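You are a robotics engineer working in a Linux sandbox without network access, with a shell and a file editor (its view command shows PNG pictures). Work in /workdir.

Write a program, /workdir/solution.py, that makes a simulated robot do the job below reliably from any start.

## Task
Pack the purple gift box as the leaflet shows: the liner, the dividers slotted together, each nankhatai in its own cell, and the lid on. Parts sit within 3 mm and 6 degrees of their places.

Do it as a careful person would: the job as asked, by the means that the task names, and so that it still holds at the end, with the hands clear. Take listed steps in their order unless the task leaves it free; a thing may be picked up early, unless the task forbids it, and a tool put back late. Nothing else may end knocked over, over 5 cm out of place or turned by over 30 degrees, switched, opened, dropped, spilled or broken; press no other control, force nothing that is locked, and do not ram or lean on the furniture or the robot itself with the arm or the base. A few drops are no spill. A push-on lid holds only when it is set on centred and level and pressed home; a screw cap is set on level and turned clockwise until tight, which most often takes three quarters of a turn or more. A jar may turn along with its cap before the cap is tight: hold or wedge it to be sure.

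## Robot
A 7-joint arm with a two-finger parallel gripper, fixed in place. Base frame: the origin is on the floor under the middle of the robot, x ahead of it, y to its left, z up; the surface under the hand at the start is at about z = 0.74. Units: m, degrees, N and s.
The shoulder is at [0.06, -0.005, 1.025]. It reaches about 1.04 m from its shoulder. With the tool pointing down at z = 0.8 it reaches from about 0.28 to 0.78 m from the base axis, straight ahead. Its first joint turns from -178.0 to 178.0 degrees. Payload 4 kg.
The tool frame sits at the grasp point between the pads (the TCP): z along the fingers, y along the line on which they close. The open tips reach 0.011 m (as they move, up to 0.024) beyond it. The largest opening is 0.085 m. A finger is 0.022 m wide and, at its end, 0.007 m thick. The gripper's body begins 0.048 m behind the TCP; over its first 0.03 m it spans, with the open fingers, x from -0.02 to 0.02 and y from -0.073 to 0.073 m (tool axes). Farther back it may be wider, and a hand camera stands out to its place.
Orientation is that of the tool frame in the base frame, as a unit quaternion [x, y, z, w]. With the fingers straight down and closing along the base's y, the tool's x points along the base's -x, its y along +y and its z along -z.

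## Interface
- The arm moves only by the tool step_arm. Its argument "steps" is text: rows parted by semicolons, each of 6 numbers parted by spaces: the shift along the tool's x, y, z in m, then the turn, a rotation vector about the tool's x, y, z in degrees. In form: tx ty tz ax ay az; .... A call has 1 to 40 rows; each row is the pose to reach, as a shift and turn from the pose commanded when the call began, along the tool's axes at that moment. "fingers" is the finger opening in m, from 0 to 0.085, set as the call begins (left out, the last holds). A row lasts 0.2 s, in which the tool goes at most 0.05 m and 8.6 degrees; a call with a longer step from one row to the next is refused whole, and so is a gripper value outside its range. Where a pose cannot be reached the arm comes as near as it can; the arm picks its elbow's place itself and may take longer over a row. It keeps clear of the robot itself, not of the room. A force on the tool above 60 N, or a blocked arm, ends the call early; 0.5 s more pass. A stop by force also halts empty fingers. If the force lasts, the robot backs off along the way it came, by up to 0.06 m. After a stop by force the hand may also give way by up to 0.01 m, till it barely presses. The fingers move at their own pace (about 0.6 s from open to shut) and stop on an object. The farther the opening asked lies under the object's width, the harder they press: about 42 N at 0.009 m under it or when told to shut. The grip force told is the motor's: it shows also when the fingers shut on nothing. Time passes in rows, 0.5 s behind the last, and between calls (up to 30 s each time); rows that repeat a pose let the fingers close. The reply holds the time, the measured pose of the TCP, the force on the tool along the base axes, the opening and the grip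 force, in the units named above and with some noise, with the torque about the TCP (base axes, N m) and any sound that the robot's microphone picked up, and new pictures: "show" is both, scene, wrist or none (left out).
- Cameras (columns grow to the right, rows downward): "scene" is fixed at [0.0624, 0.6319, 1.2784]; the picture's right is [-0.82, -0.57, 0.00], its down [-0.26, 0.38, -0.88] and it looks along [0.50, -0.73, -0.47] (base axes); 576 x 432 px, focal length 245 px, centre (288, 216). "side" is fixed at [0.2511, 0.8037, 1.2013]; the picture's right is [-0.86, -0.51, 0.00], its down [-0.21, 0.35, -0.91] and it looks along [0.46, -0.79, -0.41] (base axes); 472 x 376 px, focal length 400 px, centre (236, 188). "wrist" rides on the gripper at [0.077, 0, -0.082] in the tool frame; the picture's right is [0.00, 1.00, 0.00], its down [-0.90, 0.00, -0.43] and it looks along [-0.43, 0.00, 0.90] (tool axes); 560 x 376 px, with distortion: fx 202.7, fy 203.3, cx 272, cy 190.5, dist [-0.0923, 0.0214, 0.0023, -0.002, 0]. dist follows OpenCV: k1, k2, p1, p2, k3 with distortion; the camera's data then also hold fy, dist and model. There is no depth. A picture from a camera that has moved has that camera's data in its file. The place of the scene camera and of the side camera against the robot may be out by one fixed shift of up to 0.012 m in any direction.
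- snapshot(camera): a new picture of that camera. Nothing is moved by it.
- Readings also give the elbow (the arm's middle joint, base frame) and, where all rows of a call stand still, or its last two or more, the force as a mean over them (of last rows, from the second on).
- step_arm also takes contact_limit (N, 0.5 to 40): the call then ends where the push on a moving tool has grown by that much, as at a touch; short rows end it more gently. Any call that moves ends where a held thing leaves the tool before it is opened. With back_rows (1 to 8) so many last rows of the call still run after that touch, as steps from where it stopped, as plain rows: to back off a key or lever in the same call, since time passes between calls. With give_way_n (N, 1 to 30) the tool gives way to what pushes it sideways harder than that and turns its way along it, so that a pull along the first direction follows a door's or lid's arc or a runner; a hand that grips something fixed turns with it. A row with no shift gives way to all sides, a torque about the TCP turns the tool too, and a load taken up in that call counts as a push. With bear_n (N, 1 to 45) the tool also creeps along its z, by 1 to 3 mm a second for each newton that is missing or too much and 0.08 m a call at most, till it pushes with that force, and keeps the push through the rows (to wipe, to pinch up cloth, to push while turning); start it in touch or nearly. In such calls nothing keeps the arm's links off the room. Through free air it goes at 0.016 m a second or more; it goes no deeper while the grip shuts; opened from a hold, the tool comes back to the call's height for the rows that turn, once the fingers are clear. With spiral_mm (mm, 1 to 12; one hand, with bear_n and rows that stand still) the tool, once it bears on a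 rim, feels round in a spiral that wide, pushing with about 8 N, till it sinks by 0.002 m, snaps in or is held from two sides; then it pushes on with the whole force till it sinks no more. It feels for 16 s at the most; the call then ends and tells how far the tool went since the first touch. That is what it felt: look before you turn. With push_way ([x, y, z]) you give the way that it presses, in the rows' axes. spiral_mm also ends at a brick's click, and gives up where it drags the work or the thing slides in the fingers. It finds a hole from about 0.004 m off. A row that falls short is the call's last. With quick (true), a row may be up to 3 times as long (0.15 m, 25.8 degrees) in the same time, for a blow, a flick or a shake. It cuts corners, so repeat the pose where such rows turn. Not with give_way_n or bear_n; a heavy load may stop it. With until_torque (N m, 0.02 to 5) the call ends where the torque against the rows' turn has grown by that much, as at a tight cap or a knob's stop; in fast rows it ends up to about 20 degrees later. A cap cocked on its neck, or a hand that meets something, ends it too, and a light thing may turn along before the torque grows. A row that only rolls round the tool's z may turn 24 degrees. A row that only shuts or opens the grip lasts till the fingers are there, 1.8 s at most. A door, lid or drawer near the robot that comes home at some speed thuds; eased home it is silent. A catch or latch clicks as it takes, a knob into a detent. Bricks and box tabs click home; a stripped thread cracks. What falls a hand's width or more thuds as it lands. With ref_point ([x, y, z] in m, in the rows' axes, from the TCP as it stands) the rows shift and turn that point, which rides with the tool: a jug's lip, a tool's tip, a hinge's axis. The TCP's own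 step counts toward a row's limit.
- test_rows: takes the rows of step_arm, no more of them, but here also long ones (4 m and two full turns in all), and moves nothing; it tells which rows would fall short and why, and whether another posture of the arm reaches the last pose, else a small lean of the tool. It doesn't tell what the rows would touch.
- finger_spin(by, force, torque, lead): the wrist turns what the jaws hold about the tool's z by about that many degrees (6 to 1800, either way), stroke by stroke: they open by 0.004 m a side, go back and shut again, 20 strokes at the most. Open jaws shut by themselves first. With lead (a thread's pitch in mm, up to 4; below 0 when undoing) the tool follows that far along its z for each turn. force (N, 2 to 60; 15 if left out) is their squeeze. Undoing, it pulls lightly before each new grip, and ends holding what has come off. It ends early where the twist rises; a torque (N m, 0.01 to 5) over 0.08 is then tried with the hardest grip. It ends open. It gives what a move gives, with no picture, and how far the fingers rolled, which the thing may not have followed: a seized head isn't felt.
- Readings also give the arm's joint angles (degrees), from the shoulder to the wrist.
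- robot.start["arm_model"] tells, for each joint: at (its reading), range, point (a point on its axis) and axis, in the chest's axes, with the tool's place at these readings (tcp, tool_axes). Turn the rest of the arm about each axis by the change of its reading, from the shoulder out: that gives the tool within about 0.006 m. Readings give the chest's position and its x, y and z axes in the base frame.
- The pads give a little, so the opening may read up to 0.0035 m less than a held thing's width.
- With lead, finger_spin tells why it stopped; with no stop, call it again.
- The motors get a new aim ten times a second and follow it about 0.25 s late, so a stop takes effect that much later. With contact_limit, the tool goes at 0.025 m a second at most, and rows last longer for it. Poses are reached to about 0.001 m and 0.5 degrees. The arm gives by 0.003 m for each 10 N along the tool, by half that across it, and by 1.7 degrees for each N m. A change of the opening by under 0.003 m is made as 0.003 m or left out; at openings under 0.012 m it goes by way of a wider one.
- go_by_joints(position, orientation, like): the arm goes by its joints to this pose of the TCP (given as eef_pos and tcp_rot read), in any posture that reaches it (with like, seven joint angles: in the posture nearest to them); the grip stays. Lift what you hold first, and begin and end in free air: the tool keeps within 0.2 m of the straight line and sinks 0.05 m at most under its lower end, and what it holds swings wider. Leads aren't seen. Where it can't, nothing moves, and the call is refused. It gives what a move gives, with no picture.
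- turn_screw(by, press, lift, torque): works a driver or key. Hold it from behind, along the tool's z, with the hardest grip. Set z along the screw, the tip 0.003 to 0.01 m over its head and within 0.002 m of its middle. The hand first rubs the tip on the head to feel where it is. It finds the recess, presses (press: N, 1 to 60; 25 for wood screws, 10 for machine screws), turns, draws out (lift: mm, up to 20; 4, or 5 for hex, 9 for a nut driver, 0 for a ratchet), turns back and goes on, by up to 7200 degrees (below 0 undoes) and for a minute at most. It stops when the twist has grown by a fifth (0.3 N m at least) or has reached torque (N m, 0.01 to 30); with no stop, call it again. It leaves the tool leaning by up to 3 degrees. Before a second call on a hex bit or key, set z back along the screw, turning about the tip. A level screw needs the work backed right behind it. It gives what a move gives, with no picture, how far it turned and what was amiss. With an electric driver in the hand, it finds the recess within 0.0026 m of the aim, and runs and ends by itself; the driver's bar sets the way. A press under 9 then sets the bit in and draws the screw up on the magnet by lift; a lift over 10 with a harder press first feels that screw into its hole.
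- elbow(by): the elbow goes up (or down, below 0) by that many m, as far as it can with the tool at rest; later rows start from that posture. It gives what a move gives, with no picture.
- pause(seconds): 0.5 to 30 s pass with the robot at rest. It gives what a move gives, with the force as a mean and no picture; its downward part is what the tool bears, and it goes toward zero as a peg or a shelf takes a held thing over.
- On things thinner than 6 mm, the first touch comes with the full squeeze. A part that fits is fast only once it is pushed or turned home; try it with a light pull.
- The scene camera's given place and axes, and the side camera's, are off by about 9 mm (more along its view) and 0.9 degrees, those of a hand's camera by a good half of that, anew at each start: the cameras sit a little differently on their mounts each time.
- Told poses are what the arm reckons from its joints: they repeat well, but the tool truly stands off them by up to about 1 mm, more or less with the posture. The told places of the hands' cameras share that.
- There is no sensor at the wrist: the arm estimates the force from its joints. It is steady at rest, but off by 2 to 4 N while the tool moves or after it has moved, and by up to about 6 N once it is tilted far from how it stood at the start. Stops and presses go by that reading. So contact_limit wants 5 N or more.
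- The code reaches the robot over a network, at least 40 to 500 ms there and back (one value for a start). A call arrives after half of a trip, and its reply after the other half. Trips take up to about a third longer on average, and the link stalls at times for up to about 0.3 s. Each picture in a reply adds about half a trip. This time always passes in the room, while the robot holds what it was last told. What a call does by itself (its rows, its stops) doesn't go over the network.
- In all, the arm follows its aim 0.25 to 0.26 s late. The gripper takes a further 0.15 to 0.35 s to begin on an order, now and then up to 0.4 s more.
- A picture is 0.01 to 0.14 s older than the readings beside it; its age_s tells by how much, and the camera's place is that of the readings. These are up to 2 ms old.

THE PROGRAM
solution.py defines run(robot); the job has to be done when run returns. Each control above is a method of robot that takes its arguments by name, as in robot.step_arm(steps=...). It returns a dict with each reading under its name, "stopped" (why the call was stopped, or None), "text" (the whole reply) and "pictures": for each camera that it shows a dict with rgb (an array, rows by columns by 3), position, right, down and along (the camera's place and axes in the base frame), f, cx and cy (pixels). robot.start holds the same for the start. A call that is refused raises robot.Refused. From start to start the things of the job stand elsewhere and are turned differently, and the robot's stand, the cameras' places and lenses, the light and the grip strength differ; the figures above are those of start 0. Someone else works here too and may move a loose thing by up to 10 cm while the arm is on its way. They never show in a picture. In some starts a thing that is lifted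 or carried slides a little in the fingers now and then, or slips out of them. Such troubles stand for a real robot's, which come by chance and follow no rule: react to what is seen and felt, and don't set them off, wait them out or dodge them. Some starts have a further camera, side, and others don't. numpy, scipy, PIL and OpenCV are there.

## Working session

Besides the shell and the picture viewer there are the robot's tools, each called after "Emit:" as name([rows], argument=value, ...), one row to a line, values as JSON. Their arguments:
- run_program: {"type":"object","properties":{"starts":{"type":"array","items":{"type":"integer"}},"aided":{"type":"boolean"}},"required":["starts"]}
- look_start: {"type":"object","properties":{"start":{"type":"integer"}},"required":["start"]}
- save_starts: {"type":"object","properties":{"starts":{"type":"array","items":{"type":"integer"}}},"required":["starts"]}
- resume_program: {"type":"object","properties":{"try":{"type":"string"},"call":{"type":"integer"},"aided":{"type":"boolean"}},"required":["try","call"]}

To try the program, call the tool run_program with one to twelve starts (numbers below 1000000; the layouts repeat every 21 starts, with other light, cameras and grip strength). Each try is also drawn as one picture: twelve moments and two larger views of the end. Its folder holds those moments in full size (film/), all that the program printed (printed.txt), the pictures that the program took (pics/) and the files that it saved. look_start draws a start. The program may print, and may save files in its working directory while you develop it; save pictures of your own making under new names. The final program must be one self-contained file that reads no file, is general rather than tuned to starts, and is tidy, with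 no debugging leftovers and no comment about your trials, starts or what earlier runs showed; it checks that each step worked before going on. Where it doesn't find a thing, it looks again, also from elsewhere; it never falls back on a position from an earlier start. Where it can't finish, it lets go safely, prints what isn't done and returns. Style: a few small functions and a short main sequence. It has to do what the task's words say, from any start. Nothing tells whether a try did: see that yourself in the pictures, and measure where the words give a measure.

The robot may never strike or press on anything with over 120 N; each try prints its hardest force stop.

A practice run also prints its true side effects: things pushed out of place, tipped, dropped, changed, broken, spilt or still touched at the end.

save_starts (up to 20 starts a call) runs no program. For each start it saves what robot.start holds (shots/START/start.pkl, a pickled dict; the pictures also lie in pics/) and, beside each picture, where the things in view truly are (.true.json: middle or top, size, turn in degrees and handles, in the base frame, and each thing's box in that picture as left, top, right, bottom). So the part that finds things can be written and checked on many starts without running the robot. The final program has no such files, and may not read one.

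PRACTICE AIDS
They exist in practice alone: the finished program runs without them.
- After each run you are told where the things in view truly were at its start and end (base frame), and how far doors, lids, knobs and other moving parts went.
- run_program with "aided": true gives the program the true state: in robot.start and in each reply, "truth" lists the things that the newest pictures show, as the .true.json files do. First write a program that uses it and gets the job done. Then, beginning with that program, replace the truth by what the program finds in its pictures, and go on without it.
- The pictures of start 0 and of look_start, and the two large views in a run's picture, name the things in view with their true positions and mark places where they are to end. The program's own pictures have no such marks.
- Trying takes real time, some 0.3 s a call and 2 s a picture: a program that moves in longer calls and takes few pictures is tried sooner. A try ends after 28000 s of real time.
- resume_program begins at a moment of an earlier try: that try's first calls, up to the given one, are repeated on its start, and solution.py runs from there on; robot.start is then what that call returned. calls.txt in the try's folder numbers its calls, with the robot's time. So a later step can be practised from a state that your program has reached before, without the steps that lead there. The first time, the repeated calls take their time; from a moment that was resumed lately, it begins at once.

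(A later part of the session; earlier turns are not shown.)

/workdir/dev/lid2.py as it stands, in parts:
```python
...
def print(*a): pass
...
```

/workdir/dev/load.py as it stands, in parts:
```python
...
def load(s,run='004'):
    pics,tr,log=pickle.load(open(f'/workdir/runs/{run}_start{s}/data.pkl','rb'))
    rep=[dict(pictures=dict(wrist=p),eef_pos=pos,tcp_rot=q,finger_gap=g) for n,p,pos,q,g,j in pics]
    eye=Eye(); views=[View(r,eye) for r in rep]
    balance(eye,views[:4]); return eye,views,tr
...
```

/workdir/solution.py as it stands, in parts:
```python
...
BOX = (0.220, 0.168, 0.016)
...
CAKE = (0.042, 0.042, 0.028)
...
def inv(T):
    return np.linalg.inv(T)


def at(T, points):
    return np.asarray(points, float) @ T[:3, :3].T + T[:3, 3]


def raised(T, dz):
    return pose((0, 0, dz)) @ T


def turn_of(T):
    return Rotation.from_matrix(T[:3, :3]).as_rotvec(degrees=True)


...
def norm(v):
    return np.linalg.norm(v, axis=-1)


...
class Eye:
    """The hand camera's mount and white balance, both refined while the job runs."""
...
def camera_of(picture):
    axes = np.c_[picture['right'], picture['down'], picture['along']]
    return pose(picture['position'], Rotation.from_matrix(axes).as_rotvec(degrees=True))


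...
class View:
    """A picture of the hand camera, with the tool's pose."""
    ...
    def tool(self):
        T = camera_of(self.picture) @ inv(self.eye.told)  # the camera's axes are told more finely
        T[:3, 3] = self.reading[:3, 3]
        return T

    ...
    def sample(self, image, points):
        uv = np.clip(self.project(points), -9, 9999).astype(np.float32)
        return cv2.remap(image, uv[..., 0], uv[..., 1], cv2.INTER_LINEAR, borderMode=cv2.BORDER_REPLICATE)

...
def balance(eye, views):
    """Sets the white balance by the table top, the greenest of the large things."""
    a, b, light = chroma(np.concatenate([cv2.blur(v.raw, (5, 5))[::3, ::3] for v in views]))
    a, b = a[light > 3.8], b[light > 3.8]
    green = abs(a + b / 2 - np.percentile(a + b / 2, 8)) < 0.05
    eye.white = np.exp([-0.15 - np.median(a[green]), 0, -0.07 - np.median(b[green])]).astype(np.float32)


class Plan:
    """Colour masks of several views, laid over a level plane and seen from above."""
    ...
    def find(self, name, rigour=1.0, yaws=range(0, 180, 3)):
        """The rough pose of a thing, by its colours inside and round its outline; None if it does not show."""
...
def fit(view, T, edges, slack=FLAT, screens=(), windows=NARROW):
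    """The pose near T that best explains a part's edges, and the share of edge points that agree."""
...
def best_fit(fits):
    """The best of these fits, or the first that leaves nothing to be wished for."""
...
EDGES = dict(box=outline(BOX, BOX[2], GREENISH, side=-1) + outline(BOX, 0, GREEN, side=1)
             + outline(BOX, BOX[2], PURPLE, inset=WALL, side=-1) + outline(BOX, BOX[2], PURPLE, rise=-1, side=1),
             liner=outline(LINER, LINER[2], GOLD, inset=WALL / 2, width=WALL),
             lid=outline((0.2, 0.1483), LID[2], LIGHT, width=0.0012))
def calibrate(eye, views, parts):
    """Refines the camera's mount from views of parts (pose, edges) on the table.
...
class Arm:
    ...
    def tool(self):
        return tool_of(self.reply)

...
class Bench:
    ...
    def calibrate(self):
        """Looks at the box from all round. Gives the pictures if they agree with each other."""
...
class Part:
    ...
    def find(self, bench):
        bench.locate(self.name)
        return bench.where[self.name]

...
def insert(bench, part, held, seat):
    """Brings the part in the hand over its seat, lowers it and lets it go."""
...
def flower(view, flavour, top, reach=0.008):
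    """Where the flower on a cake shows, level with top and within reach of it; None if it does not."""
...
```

Emit:
run_program(starts=[209,210,211,212,213,214,215,216,217,218,219,220])

```text
start 209: the program ran to its end; ended at 795 s after 377 calls; force stops 0; side effects: none; picture: runs/063_start209/film.png
truly, at the start (base frame, m): gift box middle [0.688, -0.147, 0.748], turned -87.0 degrees; gold liner middle [0.513, -0.425, 0.752], turned -95.0 degrees; long divider middle [0.556, -0.171, 0.755], turned -85.0 degrees; long divider middle [0.531, -0.173, 0.755], turned -85.0 degrees; short divider middle [0.505, -0.175, 0.755], turned -85.0 degrees; short divider middle [0.479, -0.178, 0.755], turned -85.0 degrees; short divider middle [0.453, -0.18, 0.755], turned -85.0 degrees; pistachio nankhatai middle [0.581, 0.276, 0.754], turned -30.0 degrees; pistachio nankhatai middle [0.647, 0.192, 0.758], turned -57.0 degrees; pistachio nankhatai middle [0.437, 0.187, 0.754], turned -42.0 degrees; pistachio nankhatai middle [0.738, 0.18, 0.758], turned -90.0 degrees; rose nankhatai middle [0.528, 0.15, 0.758], turned -55.0 degrees; rose nankhatai middle [0.602, 0.11, 0.758], turned -90.0 degrees; rose nankhatai middle [0.918, 0.181, 0.754], turned -35.0 degrees; rose nankhatai middle [0.738, 0.11, 0.758], turned -90.0 degrees; cocoa nankhatai middle [0.534, 0.04, 0.758], turned -90.0 degrees
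truly, at the end (base frame, m): gift box middle [0.688, -0.144, 0.748], turned -87.0 degrees; gold liner middle [0.688, -0.144, 0.756], turned -87.0 degrees; long divider middle [0.714, -0.142, 0.753], turned -87.0 degrees; long divider middle [0.662, -0.145, 0.753], turned -87.0 degrees; short divider middle [0.688, -0.144, 0.753], turned 3.0 degrees; short divider middle [0.69, -0.195, 0.753], turned 3.0 degrees; short divider middle [0.684, -0.091, 0.753], turned 3.0 degrees; pistachio nankhatai middle [0.632, -0.068, 0.758], turned -68.0 degrees; pistachio nankhatai middle [0.744, -0.22, 0.758], turned -90.0 degrees; pistachio nankhatai middle [0.64, -0.225, 0.758], turned -97.0 degrees; pistachio nankhatai middle [0.736, -0.063, 0.758], turned -116.0 degrees; rose nankhatai middle [0.634, -0.121, 0.758], turned -73.0 degrees; rose nankhatai middle [0.692, -0.222, 0.758], turned -174.0 degrees; rose nankhatai middle [0.74, -0.167, 0.758], turned -45.0 degrees; rose nankhatai middle [0.684, -0.067, 0.758], turned -175.0 degrees; cocoa nankhatai middle [0.689, -0.17, 0.758], turned -139.0 degrees
The long divider needs another go: it does not go in.

start 210: the program ran to its end; ended at 727 s after 379 calls; force stops 0; side effects: none; picture: runs/063_start210/film.png
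truly, at the start (base frame, m): gift box middle [0.728, -0.001, 0.748], turned -85.0 degrees; gold liner middle [0.55, -0.29, 0.752], turned -87.0 degrees; long divider middle [0.608, -0.007, 0.755], turned -90.0 degrees; long divider middle [0.582, -0.007, 0.755], turned -90.0 degrees; short divider middle [0.556, -0.007, 0.755], turned -90.0 degrees; short divider middle [0.53, -0.006, 0.755], turned -90.0 degrees; short divider middle [0.504, -0.006, 0.755], turned -90.0 degrees; pistachio nankhatai middle [0.98, 0.367, 0.754], turned 56.0 degrees; pistachio nankhatai middle [0.677, 0.327, 0.758], turned 120.0 degrees; pistachio nankhatai middle [0.761, 0.335, 0.758], turned -176.0 degrees; pistachio nankhatai middle [0.639, 0.432, 0.754], turned -171.0 degrees; rose nankhatai middle [0.584, 0.26, 0.758], turned -90.0 degrees; rose nankhatai middle [0.652, 0.26, 0.758], turned -90.0 degrees; rose nankhatai middle [0.728, 0.173, 0.758], turned -35.0 degrees; rose nankhatai middle [0.889, 0.313, 0.754], turned -59.0 degrees; cocoa nankhatai middle [0.58, 0.334, 0.758], turned 20.0 degrees
truly, at the end (base frame, m): gift box middle [0.729, -0.001, 0.748], turned -86.0 degrees; gold liner middle [0.729, -0.001, 0.756], turned -86.0 degrees; long divider middle [0.755, 0.001, 0.753], turned 94.0 degrees; long divider middle [0.703, -0.003, 0.753], turned 94.0 degrees; short divider middle [0.729, -0.001, 0.753], turned -176.0 degrees; short divider middle [0.733, -0.053, 0.753], turned -176.0 degrees; short divider middle [0.725, 0.051, 0.753], turned -176.0 degrees; pistachio nankhatai middle [0.777, 0.081, 0.758], turned 83.0 degrees; pistachio nankhatai middle [0.682, -0.083, 0.758], turned 82.0 degrees; pistachio nankhatai middle [0.786, -0.075, 0.758], turned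 118.0 degrees; pistachio nankhatai middle [0.672, 0.073, 0.758], turned 154.0 degrees; rose nankhatai middle [0.734, -0.079, 0.758], turned -129.0 degrees; rose nankhatai middle [0.724, 0.077, 0.758], turned -111.0 degrees; rose nankhatai middle [0.783, -0.023, 0.758], turned -48.0 degrees; rose nankhatai middle [0.675, 0.021, 0.758], turned -29.0 degrees; cocoa nankhatai middle [0.728, 0.024, 0.758], turned -53.0 degrees

start 211: the program ran to its end; ended at 717 s after 352 calls; force stops 0; side effects: none; picture: runs/063_start211/film.png
truly, at the start (base frame, m): gift box middle [0.742, -0.01, 0.748], turned -81.0 degrees; gold liner middle [0.576, -0.283, 0.752], turned -89.0 degrees; long divider middle [0.606, 0.002, 0.755], turned -90.0 degrees; long divider middle [0.58, 0.002, 0.755], turned -90.0 degrees; short divider middle [0.554, 0.002, 0.755], turned -90.0 degrees; short divider middle [0.528, 0.002, 0.755], turned -90.0 degrees; short divider middle [0.502, 0.002, 0.755], turned -90.0 degrees; pistachio nankhatai middle [0.588, 0.302, 0.758], turned 26.0 degrees; pistachio nankhatai middle [0.652, 0.33, 0.758], turned -90.0 degrees; pistachio nankhatai middle [0.635, 0.454, 0.754], turned -15.0 degrees; pistachio nankhatai middle [0.783, 0.317, 0.758], turned 29.0 degrees; rose nankhatai middle [0.488, 0.28, 0.754], turned 90.0 degrees; rose nankhatai middle [0.652, 0.26, 0.758], turned -90.0 degrees; rose nankhatai middle [0.756, 0.245, 0.758], turned -3.0 degrees; rose nankhatai middle [0.562, 0.402, 0.754], turned 148.0 degrees; cocoa nankhatai middle [0.509, 0.189, 0.754], turned 163.0 degrees
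truly, at the end (base frame, m): gift box middle [0.743, -0.009, 0.748], turned -81.0 degrees; gold liner middle [0.743, -0.01, 0.756], turned -81.0 degrees; long divider middle [0.769, -0.006, 0.753], turned 99.0 degrees; long divider middle [0.717, -0.014, 0.753], turned 99.0 degrees; short divider middle [0.743, -0.01, 0.753], turned -171.0 degrees; short divider middle [0.751, -0.061, 0.753], turned -171.0 degrees; short divider middle [0.735, 0.041, 0.753], turned -171.0 degrees; pistachio nankhatai middle [0.703, -0.096, 0.758], turned -11.0 degrees; pistachio nankhatai middle [0.68, 0.059, 0.758], turned -113.0 degrees; pistachio nankhatai middle [0.806, -0.08, 0.758], turned -93.0 degrees; pistachio nankhatai middle [0.782, 0.075, 0.758], turned 60.0 degrees; rose nankhatai middle [0.688, 0.008, 0.758], turned 65.0 degrees; rose nankhatai middle [0.754, -0.088, 0.758], turned -120.0 degrees; rose nankhatai middle [0.798, -0.027, 0.758], turned -43.0 degrees; rose nankhatai middle [0.731, 0.068, 0.758], turned 113.0 degrees; cocoa nankhatai middle [0.696, -0.044, 0.758], turned 151.0 degrees

start 212: the program ran to its end; ended at 596 s after 337 calls; force stops 0; side effects: none; picture: runs/063_start212/film.png
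truly, at the start (base frame, m): gift box middle [0.634, 0.21, 0.748], turned -47.0 degrees; gold liner middle [0.724, -0.12, 0.752], turned -41.0 degrees; long divider middle [0.517, 0.126, 0.755], turned -46.0 degrees; long divider middle [0.498, 0.108, 0.755], turned -46.0 degrees; short divider middle [0.479, 0.09, 0.755], turned -46.0 degrees; short divider middle [0.461, 0.072, 0.755], turned -46.0 degrees; short divider middle [0.442, 0.053, 0.755], turned -46.0 degrees; pistachio nankhatai middle [0.243, 0.466, 0.754], turned -84.0 degrees; pistachio nankhatai middle [0.499, 0.525, 0.754], turned -54.0 degrees; pistachio nankhatai middle [0.28, 0.311, 0.758], turned 81.0 degrees; pistachio nankhatai middle [0.546, 0.369, 0.758], turned -10.0 degrees; rose nankhatai middle [0.335, 0.279, 0.758], turned -45.0 degrees; rose nankhatai middle [0.383, 0.327, 0.758], turned -45.0 degrees; rose nankhatai middle [0.473, 0.415, 0.758], turned -170.0 degrees; rose nankhatai middle [0.356, 0.397, 0.758], turned 3.0 degrees; cocoa nankhatai middle [0.26, 0.21, 0.754], turned -155.0 degrees
truly, at the end (base frame, m): gift box middle [0.634, 0.21, 0.748], turned -47.0 degrees; gold liner middle [0.634, 0.21, 0.756], turned -48.0 degrees; long divider middle [0.653, 0.227, 0.753], turned -47.0 degrees; long divider middle [0.614, 0.192, 0.753], turned -47.0 degrees; short divider middle [0.633, 0.21, 0.753], turned 43.0 degrees; short divider middle [0.669, 0.171, 0.753], turned 42.0 degrees; short divider middle [0.598, 0.247, 0.753], turned 43.0 degrees; pistachio nankhatai middle [0.542, 0.232, 0.758], turned -124.0 degrees; pistachio nankhatai middle [0.619, 0.302, 0.758], turned -75.0 degrees; pistachio nankhatai middle [0.648, 0.117, 0.758], turned 77.0 degrees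; pistachio nankhatai middle [0.725, 0.187, 0.758], turned -36.0 degrees; rose nankhatai middle [0.577, 0.194, 0.758], turned -48.0 degrees; rose nankhatai middle [0.686, 0.151, 0.758], turned -139.0 degrees; rose nankhatai middle [0.688, 0.225, 0.758], turned 174.0 degrees; rose nankhatai middle [0.581, 0.267, 0.758], turned -25.0 degrees; cocoa nankhatai middle [0.612, 0.155, 0.758], turned 78.0 degrees

start 213: the program ran to its end; ended at 681 s after 349 calls; force stops 0; side effects: none; picture: runs/063_start213/film.png
truly, at the start (base frame, m): gift box middle [0.745, -0.102, 0.748], turned -89.0 degrees; gold liner middle [0.579, -0.353, 0.752], turned -86.0 degrees; long divider middle [0.603, -0.113, 0.755], turned -92.0 degrees; long divider middle [0.577, -0.112, 0.755], turned -92.0 degrees; short divider middle [0.551, -0.112, 0.755], turned -92.0 degrees; short divider middle [0.525, -0.111, 0.755], turned -92.0 degrees; short divider middle [0.499, -0.11, 0.755], turned -92.0 degrees; pistachio nankhatai middle [0.492, 0.069, 0.754], turned -171.0 degrees; pistachio nankhatai middle [0.672, 0.222, 0.758], turned -177.0 degrees; pistachio nankhatai middle [0.58, 0.339, 0.754], turned -95.0 degrees; pistachio nankhatai middle [0.976, 0.25, 0.754], turned -68.0 degrees; rose nankhatai middle [0.674, 0.379, 0.754], turned -37.0 degrees; rose nankhatai middle [0.652, 0.16, 0.758], turned -90.0 degrees; rose nankhatai middle [0.72, 0.099, 0.758], turned -74.0 degrees; rose nankhatai middle [0.788, 0.16, 0.758], turned -90.0 degrees; cocoa nankhatai middle [0.501, 0.136, 0.754], turned 177.0 degrees
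truly, at the end (base frame, m): gift box middle [0.746, -0.102, 0.748], turned -89.0 degrees; gold liner middle [0.746, -0.102, 0.756], turned -88.0 degrees; long divider middle [0.772, -0.101, 0.753], turned -88.0 degrees; long divider middle [0.72, -0.102, 0.753], turned -88.0 degrees; short divider middle [0.746, -0.102, 0.753], turned 2.0 degrees; short divider middle [0.747, -0.153, 0.753], turned 2.0 degrees; short divider middle [0.744, -0.049, 0.753], turned 2.0 degrees; pistachio nankhatai middle [0.696, -0.182, 0.758], turned 150.0 degrees; pistachio nankhatai middle [0.799, -0.179, 0.758], turned 121.0 degrees; pistachio nankhatai middle [0.693, -0.026, 0.758], turned -126.0 degrees; pistachio nankhatai middle [0.796, -0.023, 0.758], turned -35.0 degrees; rose nankhatai middle [0.745, -0.024, 0.758], turned -68.0 degrees; rose nankhatai middle [0.693, -0.077, 0.758], turned -103.0 degrees; rose nankhatai middle [0.748, -0.18, 0.758], turned -95.0 degrees; rose nankhatai middle [0.798, -0.127, 0.758], turned -114.0 degrees; cocoa nankhatai middle [0.694, -0.129, 0.758], turned 161.0 degrees
The pistachio nankhatai in row 3, column 1 needs another go: it is no longer where it was.

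start 214: the program ran to its end; ended at 643 s after 344 calls; force stops 0; side effects: none; picture: runs/063_start214/film.png
truly, at the start (base frame, m): gift box middle [0.647, -0.092, 0.748], turned -95.0 degrees; gold liner middle [0.455, -0.398, 0.752], turned -88.0 degrees; long divider middle [0.503, -0.093, 0.755], turned -89.0 degrees; long divider middle [0.477, -0.093, 0.755], turned -89.0 degrees; short divider middle [0.451, -0.093, 0.755], turned -89.0 degrees; short divider middle [0.425, -0.094, 0.755], turned -89.0 degrees; short divider middle [0.399, -0.094, 0.755], turned -89.0 degrees; pistachio nankhatai middle [0.388, 0.09, 0.754], turned -96.0 degrees; pistachio nankhatai middle [0.491, 0.192, 0.758], turned -67.0 degrees; pistachio nankhatai middle [0.474, 0.292, 0.754], turned -31.0 degrees; pistachio nankhatai middle [0.675, 0.237, 0.758], turned -76.0 degrees; rose nankhatai middle [0.415, 0.194, 0.754], turned 169.0 degrees; rose nankhatai middle [0.552, 0.16, 0.758], turned -90.0 degrees; rose nankhatai middle [0.54, 0.36, 0.754], turned 99.0 degrees; rose nankhatai middle [0.877, 0.29, 0.754], turned -49.0 degrees; cocoa nankhatai middle [0.48, 0.11, 0.758], turned -4.0 degrees
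truly, at the end (base frame, m): gift box middle [0.647, -0.092, 0.748], turned -95.0 degrees; gold liner middle [0.647, -0.092, 0.756], turned -96.0 degrees; long divider middle [0.673, -0.095, 0.753], turned -96.0 degrees; long divider middle [0.621, -0.089, 0.753], turned -96.0 degrees; short divider middle [0.647, -0.091, 0.753], turned -6.0 degrees; short divider middle [0.642, -0.144, 0.753], turned -6.0 degrees; short divider middle [0.652, -0.04, 0.753], turned -6.0 degrees; pistachio nankhatai middle [0.588, -0.163, 0.758], turned -142.0 degrees; pistachio nankhatai middle [0.604, -0.008, 0.758], turned -98.0 degrees; pistachio nankhatai middle [0.691, -0.174, 0.758], turned -86.0 degrees; pistachio nankhatai middle [0.707, -0.019, 0.758], turned -105.0 degrees; rose nankhatai middle [0.598, -0.061, 0.758], turned 135.0 degrees; rose nankhatai middle [0.64, -0.169, 0.758], turned -123.0 degrees; rose nankhatai middle [0.655, -0.013, 0.758], turned 54.0 degrees; rose nankhatai middle [0.697, -0.122, 0.758], turned -90.0 degrees; cocoa nankhatai middle [0.593, -0.112, 0.758], turned -25.0 degrees
The pistachio nankhatai in row 1, column 1 needs another go: it is no longer where it was.

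start 215: the program ran to its end; ended at 742 s after 347 calls; force stops 0; side effects: none; picture: runs/063_start215/film.png
truly, at the start (base frame, m): gift box middle [0.702, -0.114, 0.748], turned -86.0 degrees; gold liner middle [0.507, -0.356, 0.752], turned -86.0 degrees; long divider middle [0.556, -0.098, 0.755], turned -90.0 degrees; long divider middle [0.53, -0.098, 0.755], turned -90.0 degrees; short divider middle [0.504, -0.098, 0.755], turned -90.0 degrees; short divider middle [0.478, -0.098, 0.755], turned -90.0 degrees; short divider middle [0.452, -0.098, 0.755], turned -90.0 degrees; pistachio nankhatai middle [0.434, 0.166, 0.754], turned -154.0 degrees; pistachio nankhatai middle [0.606, 0.072, 0.758], turned 66.0 degrees; pistachio nankhatai middle [0.644, 0.227, 0.758], turned -114.0 degrees; pistachio nankhatai middle [0.748, 0.108, 0.758], turned 71.0 degrees; rose nankhatai middle [0.917, 0.191, 0.754], turned -18.0 degrees; rose nankhatai middle [0.602, 0.16, 0.758], turned -90.0 degrees; rose nankhatai middle [0.53, 0.222, 0.758], turned 71.0 degrees; rose nankhatai middle [0.436, 0.08, 0.754], turned 88.0 degrees; cocoa nankhatai middle [0.534, 0.09, 0.758], turned -90.0 degrees
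truly, at the end (base frame, m): gift box middle [0.702, -0.113, 0.748], turned -86.0 degrees; gold liner middle [0.702, -0.113, 0.756], turned -86.0 degrees; long divider middle [0.728, -0.111, 0.753], turned -86.0 degrees; long divider middle [0.676, -0.115, 0.753], turned -86.0 degrees; short divider middle [0.702, -0.113, 0.753], turned 4.0 degrees; short divider middle [0.706, -0.165, 0.753], turned 4.0 degrees; short divider middle [0.698, -0.061, 0.753], turned 4.0 degrees; pistachio nankhatai middle [0.656, -0.195, 0.758], turned 172.0 degrees; pistachio nankhatai middle [0.644, -0.04, 0.758], turned 45.0 degrees; pistachio nankhatai middle [0.759, -0.187, 0.758], turned -161.0 degrees; pistachio nankhatai middle [0.748, -0.032, 0.758], turned 36.0 degrees; rose nankhatai middle [0.756, -0.135, 0.758], turned 15.0 degrees; rose nankhatai middle [0.696, -0.036, 0.758], turned -101.0 degrees; rose nankhatai middle [0.707, -0.191, 0.758], turned -40.0 degrees; rose nankhatai middle [0.648, -0.092, 0.758], turned 82.0 degrees; cocoa nankhatai middle [0.653, -0.143, 0.758], turned -98.0 degrees

start 216: the program ran to its end; ended at 656 s after 358 calls; force stops 0; side effects: none; picture: runs/063_start216/film.png
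truly, at the start (base frame, m): gift box middle [0.689, -0.064, 0.748], turned -100.0 degrees; gold liner middle [0.52, -0.328, 0.752], turned -82.0 degrees; long divider middle [0.554, -0.031, 0.755], turned -89.0 degrees; long divider middle [0.528, -0.032, 0.755], turned -89.0 degrees; short divider middle [0.502, -0.032, 0.755], turned -89.0 degrees; short divider middle [0.476, -0.033, 0.755], turned -89.0 degrees; short divider middle [0.45, -0.033, 0.755], turned -89.0 degrees; pistachio nankhatai middle [0.596, 0.42, 0.754], turned 90.0 degrees; pistachio nankhatai middle [0.43, 0.189, 0.754], turned -116.0 degrees; pistachio nankhatai middle [0.635, 0.275, 0.758], turned 71.0 degrees; pistachio nankhatai middle [0.926, 0.267, 0.754], turned 113.0 degrees; rose nankhatai middle [0.52, 0.172, 0.758], turned 6.0 degrees; rose nankhatai middle [0.602, 0.21, 0.758], turned -90.0 degrees; rose nankhatai middle [0.67, 0.21, 0.758], turned -90.0 degrees; rose nankhatai middle [0.456, 0.323, 0.754], turned -133.0 degrees; cocoa nankhatai middle [0.74, 0.251, 0.758], turned 12.0 degrees
truly, at the end (base frame, m): gift box middle [0.689, -0.064, 0.748], turned -100.0 degrees; gold liner middle [0.689, -0.064, 0.756], turned -100.0 degrees; long divider middle [0.714, -0.069, 0.753], turned 80.0 degrees; long divider middle [0.663, -0.06, 0.753], turned 80.0 degrees; short divider middle [0.689, -0.064, 0.753], turned -10.0 degrees; short divider middle [0.679, -0.116, 0.753], turned -10.0 degrees; short divider middle [0.698, -0.013, 0.753], turned -10.0 degrees; pistachio nankhatai middle [0.726, -0.15, 0.758], turned 45.0 degrees; pistachio nankhatai middle [0.624, -0.133, 0.758], turned -156.0 degrees; pistachio nankhatai middle [0.651, 0.021, 0.758], turned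 49.0 degrees; pistachio nankhatai middle [0.754, 0.003, 0.758], turned 171.0 degrees; rose nankhatai middle [0.641, -0.029, 0.758], turned -22.0 degrees; rose nankhatai middle [0.702, 0.012, 0.758], turned -118.0 degrees; rose nankhatai middle [0.736, -0.099, 0.758], turned -118.0 degrees; rose nankhatai middle [0.675, -0.141, 0.758], turned 180.0 degrees; cocoa nankhatai middle [0.745, -0.048, 0.758], turned -21.0 degrees

start 217: the program ran to its end; ended at 819 s after 422 calls; force stops 0; side effects: none; picture: runs/063_start217/film.png
truly, at the start (base frame, m): gift box middle [0.632, -0.064, 0.748], turned -92.0 degrees; gold liner middle [0.483, -0.337, 0.752], turned -94.0 degrees; long divider middle [0.509, -0.068, 0.755], turned -87.0 degrees; long divider middle [0.483, -0.07, 0.755], turned -87.0 degrees; short divider middle [0.457, -0.071, 0.755], turned -87.0 degrees; short divider middle [0.431, -0.072, 0.755], turned -87.0 degrees; short divider middle [0.405, -0.074, 0.755], turned -87.0 degrees; pistachio nankhatai middle [0.545, 0.369, 0.754], turned -90.0 degrees; pistachio nankhatai middle [0.614, 0.28, 0.758], turned -179.0 degrees; pistachio nankhatai middle [0.892, 0.351, 0.754], turned -147.0 degrees; pistachio nankhatai middle [0.564, 0.466, 0.754], turned -132.0 degrees; rose nankhatai middle [0.389, 0.285, 0.754], turned -50.0 degrees; rose nankhatai middle [0.552, 0.21, 0.758], turned -90.0 degrees; rose nankhatai middle [0.49, 0.219, 0.758], turned 177.0 degrees; rose nankhatai middle [0.679, 0.234, 0.758], turned 28.0 degrees; cocoa nankhatai middle [0.494, 0.147, 0.758], turned -96.0 degrees
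truly, at the end (base frame, m): gift box middle [0.632, -0.064, 0.748], turned -92.0 degrees; gold liner middle [0.632, -0.063, 0.756], turned -93.0 degrees; long divider middle [0.658, -0.064, 0.753], turned 87.0 degrees; long divider middle [0.606, -0.062, 0.753], turned -93.0 degrees; short divider middle [0.632, -0.063, 0.753], turned -3.0 degrees; short divider middle [0.629, -0.115, 0.753], turned -2.0 degrees; short divider middle [0.634, -0.011, 0.753], turned -3.0 degrees; pistachio nankhatai middle [0.576, -0.14, 0.758], turned -143.0 degrees; pistachio nankhatai middle [0.687, 0.012, 0.758], turned -148.0 degrees; pistachio nankhatai middle [0.68, -0.144, 0.758], turned 144.0 degrees; pistachio nankhatai middle [0.584, 0.017, 0.758], turned -176.0 degrees; rose nankhatai middle [0.581, -0.035, 0.758], turned -94.0 degrees; rose nankhatai middle [0.635, 0.014, 0.758], turned -116.0 degrees; rose nankhatai middle [0.628, -0.141, 0.758], turned 130.0 degrees; rose nankhatai middle [0.683, -0.091, 0.758], turned 6.0 degrees; cocoa nankhatai middle [0.579, -0.087, 0.758], turned -119.0 degrees
The long divider needs another go: it slipped out of the fingers.
The pistachio nankhatai in row 1, column 4 needs another go: it is no longer where it was.
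The lid needs another go: it slipped out of the fingers.

start 218: the program ran to its end; ended at 624 s after 351 calls; force stops 0; side effects: none; picture: runs/063_start218/film.png
truly, at the start (base frame, m): gift box middle [0.691, -0.154, 0.748], turned -83.0 degrees; gold liner middle [0.513, -0.448, 0.752], turned -87.0 degrees; long divider middle [0.552, -0.144, 0.755], turned -87.0 degrees; long divider middle [0.526, -0.145, 0.755], turned -87.0 degrees; short divider middle [0.501, -0.147, 0.755], turned -87.0 degrees; short divider middle [0.475, -0.148, 0.755], turned -87.0 degrees; short divider middle [0.449, -0.15, 0.755], turned -87.0 degrees; pistachio nankhatai middle [0.534, 0.18, 0.758], turned -90.0 degrees; pistachio nankhatai middle [0.618, 0.323, 0.754], turned 177.0 degrees; pistachio nankhatai middle [0.555, 0.032, 0.758], turned -40.0 degrees; pistachio nankhatai middle [0.738, 0.18, 0.758], turned -90.0 degrees; rose nankhatai middle [0.448, 0.012, 0.754], turned -72.0 degrees; rose nankhatai middle [0.602, 0.11, 0.758], turned -90.0 degrees; rose nankhatai middle [0.908, 0.255, 0.754], turned 3.0 degrees; rose nankhatai middle [0.669, 0.186, 0.758], turned 51.0 degrees; cocoa nankhatai middle [0.54, 0.29, 0.754], turned -19.0 degrees
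truly, at the end (base frame, m): gift box middle [0.69, -0.154, 0.748], turned -83.0 degrees; gold liner middle [0.69, -0.154, 0.756], turned -83.0 degrees; long divider middle [0.716, -0.151, 0.753], turned -83.0 degrees; long divider middle [0.664, -0.158, 0.753], turned -83.0 degrees; short divider middle [0.69, -0.154, 0.753], turned 7.0 degrees; short divider middle [0.696, -0.206, 0.753], turned 7.0 degrees; short divider middle [0.683, -0.103, 0.753], turned 7.0 degrees; pistachio nankhatai middle [0.629, -0.083, 0.758], turned -119.0 degrees; pistachio nankhatai middle [0.751, -0.225, 0.758], turned 109.0 degrees; pistachio nankhatai middle [0.648, -0.238, 0.758], turned -68.0 degrees; pistachio nankhatai middle [0.733, -0.07, 0.758], turned -111.0 degrees; rose nankhatai middle [0.634, -0.134, 0.758], turned -71.0 degrees; rose nankhatai middle [0.7, -0.231, 0.758], turned 177.0 degrees; rose nankhatai middle [0.745, -0.173, 0.758], turned -19.0 degrees; rose nankhatai middle [0.681, -0.076, 0.758], turned 25.0 degrees; cocoa nankhatai middle [0.694, -0.18, 0.758], turned -89.0 degrees
The rose nankhatai in row 1, column 3 needs another go: it is no longer where it was.

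start 219: the program ran to its end; ended at 751 s after 341 calls; force stops 0; side effects: none; picture: runs/063_start219/film.png
truly, at the start (base frame, m): gift box middle [0.621, 0.487, 0.748], turned 3.0 degrees; gold liner middle [0.869, 0.323, 0.752], turned 5.0 degrees; long divider middle [0.613, 0.353, 0.755], turned -5.0 degrees; long divider middle [0.61, 0.327, 0.755], turned -5.0 degrees; short divider middle [0.608, 0.301, 0.755], turned -5.0 degrees; short divider middle [0.606, 0.275, 0.755], turned -5.0 degrees; short divider middle [0.604, 0.249, 0.755], turned -5.0 degrees; pistachio nankhatai middle [0.245, 0.252, 0.754], turned -133.0 degrees; pistachio nankhatai middle [0.23, 0.673, 0.754], turned 73.0 degrees; pistachio nankhatai middle [0.312, 0.268, 0.754], turned -179.0 degrees; pistachio nankhatai middle [0.064, 0.417, 0.754], turned -168.0 degrees; rose nankhatai middle [0.34, 0.334, 0.758], turned 0.0 degrees; rose nankhatai middle [0.34, 0.402, 0.758], turned 0.0 degrees; rose nankhatai middle [0.41, 0.475, 0.758], turned 136.0 degrees; rose nankhatai middle [0.186, 0.426, 0.754], turned 94.0 degrees; cocoa nankhatai middle [0.26, 0.495, 0.758], turned 70.0 degrees
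truly, at the end (base frame, m): gift box middle [0.621, 0.487, 0.748], turned 3.0 degrees; gold liner middle [0.621, 0.487, 0.756], turned 3.0 degrees; long divider middle [0.621, 0.461, 0.753], turned 3.0 degrees; long divider middle [0.618, 0.513, 0.753], turned 3.0 degrees; short divider middle [0.62, 0.487, 0.753], turned 93.0 degrees; short divider middle [0.568, 0.484, 0.753], turned 93.0 degrees; short divider middle [0.672, 0.489, 0.753], turned 93.0 degrees; pistachio nankhatai middle [0.546, 0.431, 0.758], turned 44.0 degrees; pistachio nankhatai middle [0.7, 0.439, 0.758], turned 134.0 degrees; rose nankhatai middle [0.644, 0.54, 0.758], turned 11.0 degrees; rose nankhatai middle [0.699, 0.491, 0.758], turned -23.0 degrees; rose nankhatai middle [0.597, 0.433, 0.758], turned 175.0 degrees; rose nankhatai middle [0.543, 0.483, 0.758], turned 39.0 degrees; cocoa nankhatai middle [0.646, 0.488, 0.758], turned 35.0 degrees; cocoa nankhatai middle [0.594, 0.485, 0.758], turned -89.0 degrees; cocoa nankhatai middle [0.591, 0.537, 0.758], turned 129.0 degrees

start 220: the program ran to its end; ended at 649 s after 341 calls; force stops 0; side effects: none; picture: runs/063_start220/film.png
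truly, at the start (base frame, m): gift box middle [0.706, -0.083, 0.748], turned -89.0 degrees; gold liner middle [0.52, -0.361, 0.752], turned -90.0 degrees; long divider middle [0.553, -0.081, 0.755], turned -91.0 degrees; long divider middle [0.527, -0.081, 0.755], turned -91.0 degrees; short divider middle [0.501, -0.08, 0.755], turned -91.0 degrees; short divider middle [0.475, -0.08, 0.755], turned -91.0 degrees; short divider middle [0.449, -0.079, 0.755], turned -91.0 degrees; pistachio nankhatai middle [0.534, 0.23, 0.758], turned -90.0 degrees; pistachio nankhatai middle [0.602, 0.23, 0.758], turned -90.0 degrees; pistachio nankhatai middle [0.67, 0.23, 0.758], turned -90.0 degrees; pistachio nankhatai middle [0.738, 0.23, 0.758], turned -90.0 degrees; rose nankhatai middle [0.528, 0.122, 0.758], turned -102.0 degrees; rose nankhatai middle [0.602, 0.16, 0.758], turned -90.0 degrees; rose nankhatai middle [0.447, 0.264, 0.754], turned -133.0 degrees; rose nankhatai middle [0.737, 0.101, 0.758], turned -43.0 degrees; cocoa nankhatai middle [0.595, 0.394, 0.754], turned -98.0 degrees
truly, at the end (base frame, m): gift box middle [0.706, -0.083, 0.748], turned -89.0 degrees; gold liner middle [0.706, -0.083, 0.756], turned -89.0 degrees; long divider middle [0.732, -0.083, 0.753], turned -89.0 degrees; long divider middle [0.68, -0.084, 0.753], turned -89.0 degrees; short divider middle [0.706, -0.084, 0.753], turned 1.0 degrees; short divider middle [0.707, -0.136, 0.753], turned 2.0 degrees; short divider middle [0.705, -0.031, 0.753], turned 1.0 degrees; pistachio nankhatai middle [0.656, -0.163, 0.758], turned -131.0 degrees; pistachio nankhatai middle [0.652, -0.007, 0.758], turned -112.0 degrees; pistachio nankhatai middle [0.76, -0.16, 0.758], turned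 -125.0 degrees; pistachio nankhatai middle [0.757, -0.004, 0.758], turned -107.0 degrees; rose nankhatai middle [0.708, -0.162, 0.758], turned -132.0 degrees; rose nankhatai middle [0.704, -0.005, 0.758], turned -104.0 degrees; rose nankhatai middle [0.653, -0.059, 0.758], turned -168.0 degrees; rose nankhatai middle [0.759, -0.108, 0.758], turned -51.0 degrees; cocoa nankhatai middle [0.705, -0.057, 0.758], turned -179.0 degrees
```

```bash
cd /workdir; cat > dev/verify.py <<'E'
import sys,glob,json,cv2,numpy as np
sys.path.insert(0,'/workdir')
import solution as S
def view_of(f,eye):
    j=json.load(open(f[:-3]+'json')); j['rgb']=cv2.imread(f)[...,::-1].copy()
    T=S.camera_of(j)@S.inv(eye.told)
    return S.View(dict(pictures=dict(wrist=j),finger_gap=0.085,eef_pos=T[:3,3],tcp_rot=S.Rotation.from_matrix(T[:3,:3]).as_quat()),eye)
tiles=[]
for d in sorted(glob.glob('/workdir/runs/%s*'%sys.argv[1])):
    fs=sorted(glob.glob(d+'/pics/*_wrist.png')); eye=S.Eye()
    first=[view_of(f,eye) for f in fs[1:10]]; S.balance(eye,first[:3])
    plan=S.Plan(first[:3],(0.6,0.1),0.72,S.TABLE+0.012,0.004)
    poses,share=S.calibrate(eye,first[3:9],[(plan.find(n),S.EDGES[n]) for n in('box','liner')])
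    seat=S.raised(poses[0],S.FLOOR); best=(-1,)
    for f in fs[::-1][:22]:
        v=view_of(f,eye); T,sh=S.best_fit(S.fit(v,seat,S.EDGES['liner'],windows=w) for w in (S.NARROW,S.WIDE))
        if sh<0.6 or v.tool[2,3]<0.85: continue
        offs=[]
        for r,row in enumerate(S.LEAFLET_PATTERN):
            for c,l in enumerate(row):
                fl=[x for x in S.FLAVOURS if x[0]==l][0]; p=S.at(T,((c-1.5)*S.PITCH,(1-r)*S.PITCH,S.CAKE[2]))
                top=S.flower(v,fl,p)
                if top is not None: offs.append(S.norm(top-p)*1e3)
        if len(offs)>best[0]: best=(len(offs),offs,v,T,f)
    n,offs,v,T,f=best
    last=view_of(fs[-1],eye); L0=S.raised(T,S.BOX[2]-S.FLOOR); L,sh=S.fit(last,L0,S.EDGES['lid'],S.LOOSE); o=S.inv(L0)@L
    print(d[-8:],f[-13:-10],'flowers',n,'max %.1f mm'%max(offs),'| lid %.2f'%sh,(o[:3,3]*1e3).round(1),S.turn_of(o).round(1))
    u,w=np.meshgrid(np.arange(-0.13,0.13,0.001),np.arange(0.1,-0.1,-0.001))
    a=v.sample(v.raw,S.at(T,np.dstack([u,w,0*u+0.024]))); b=last.sample(last.raw,S.at(L0,np.dstack([u,w,0*u+0.023])))
    t=np.ascontiguousarray(np.hstack([a,b])[...,::-1].clip(0,255).astype('u1')); cv2.putText(t,d[-3:],(2,14),0,0.5,(0,0,255),2); tiles.append(t)
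while len(tiles)%3: tiles.append(0*tiles[0])
cv2.imwrite('/workdir/v/a.png',np.vstack([np.hstack(tiles[i:i+3]) for i in range(0,len(tiles),3)]))
E
OMP_NUM_THREADS=1 python3 dev/verify.py 063
```

```text
start209 409 flowers 12 max 1.0 mm | lid 1.00 [-0.3 -1.1  0.8] [-0.1 -0.1 -0.1]
start210 409 flowers 12 max 1.8 mm | lid 1.00 [-0.7 -0.7 -0.4] [ 0.1  0.  -0.1]
start211 378 flowers 12 max 1.1 mm | lid 1.00 [-0.7 -0.7  0.6] [0.  0.  0.2]
start212 360 flowers 12 max 1.0 mm | lid 1.00 [-0.  -1.2  0.4] [ 0.1 -0.1 -0.2]
start213 376 flowers 12 max 1.1 mm | lid 1.00 [-0.2 -0.3  0.9] [ 0.  -0.1  0. ]
start214 374 flowers 12 max 1.8 mm | lid 1.00 [ 0.3 -0.7  0.5] [-0.1 -0.1 -0.1]
start215 375 flowers 12 max 1.1 mm | lid 1.00 [-0.7 -1.2  0.6] [ 0.1 -0.1 -0.1]
start216 383 flowers 12 max 1.0 mm | lid 1.00 [-0.2 -1.7  0.6] [ 0.1 -0.   0.1]
start217 440 flowers 12 max 1.0 mm | lid 1.00 [0.2 0.3 0.3] [ 0.1  0.  -0.2]
start218 380 flowers 12 max 0.9 mm | lid 1.00 [-0.3 -0.   0.3] [-0.1  0.  -0. ]
start219 372 flowers 12 max 1.1 mm | lid 1.00 [0.  0.7 0.8] [-0.1  0.  -0. ]
start220 372 flowers 11 max 2.0 mm | lid 1.00 [-0.2 -0.5  0.4] [-0.1  0.1  0. ]
```

View /workdir/v/a.png

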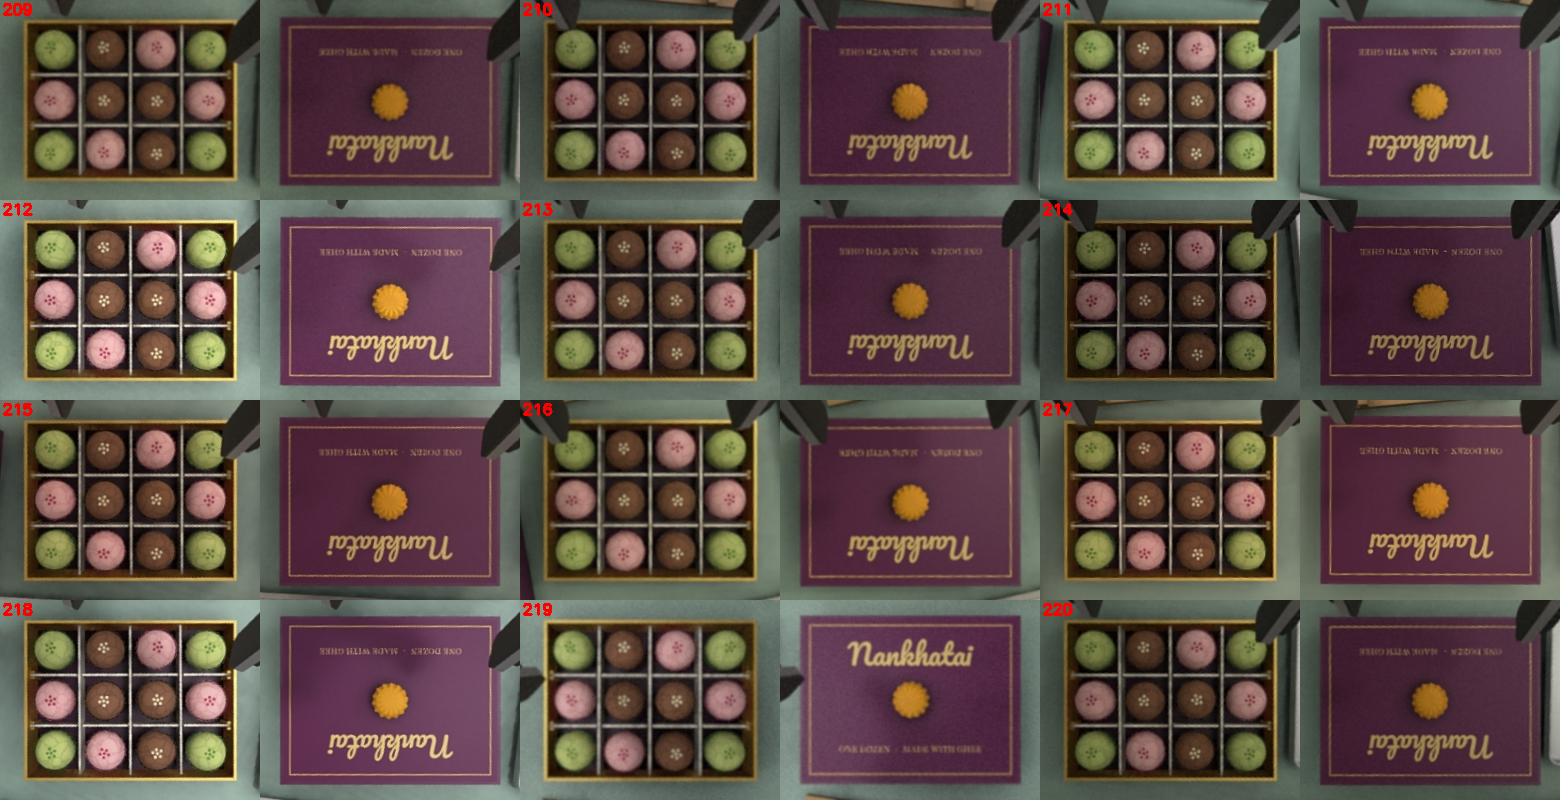

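```bash
cd /workdir; python3 - <<'E'
import cv2,glob,numpy as np
f=sorted(glob.glob('runs/063_start217/pics/*wrist.png'))[-12:]
print([x[-13:-10] for x in f])
ims=[cv2.resize(cv2.imread(x),None,fx=.6,fy=.6,interpolation=cv2.INTER_AREA) for x in f]
cv2.imwrite('v/a.png',np.vstack([np.hstack(ims[i:i+4]) for i in (0,4,8)]))
E
```

```text
['433', '440', '441', '442', '445', '449', '450', '451', '455', '457', '463', '467']
```

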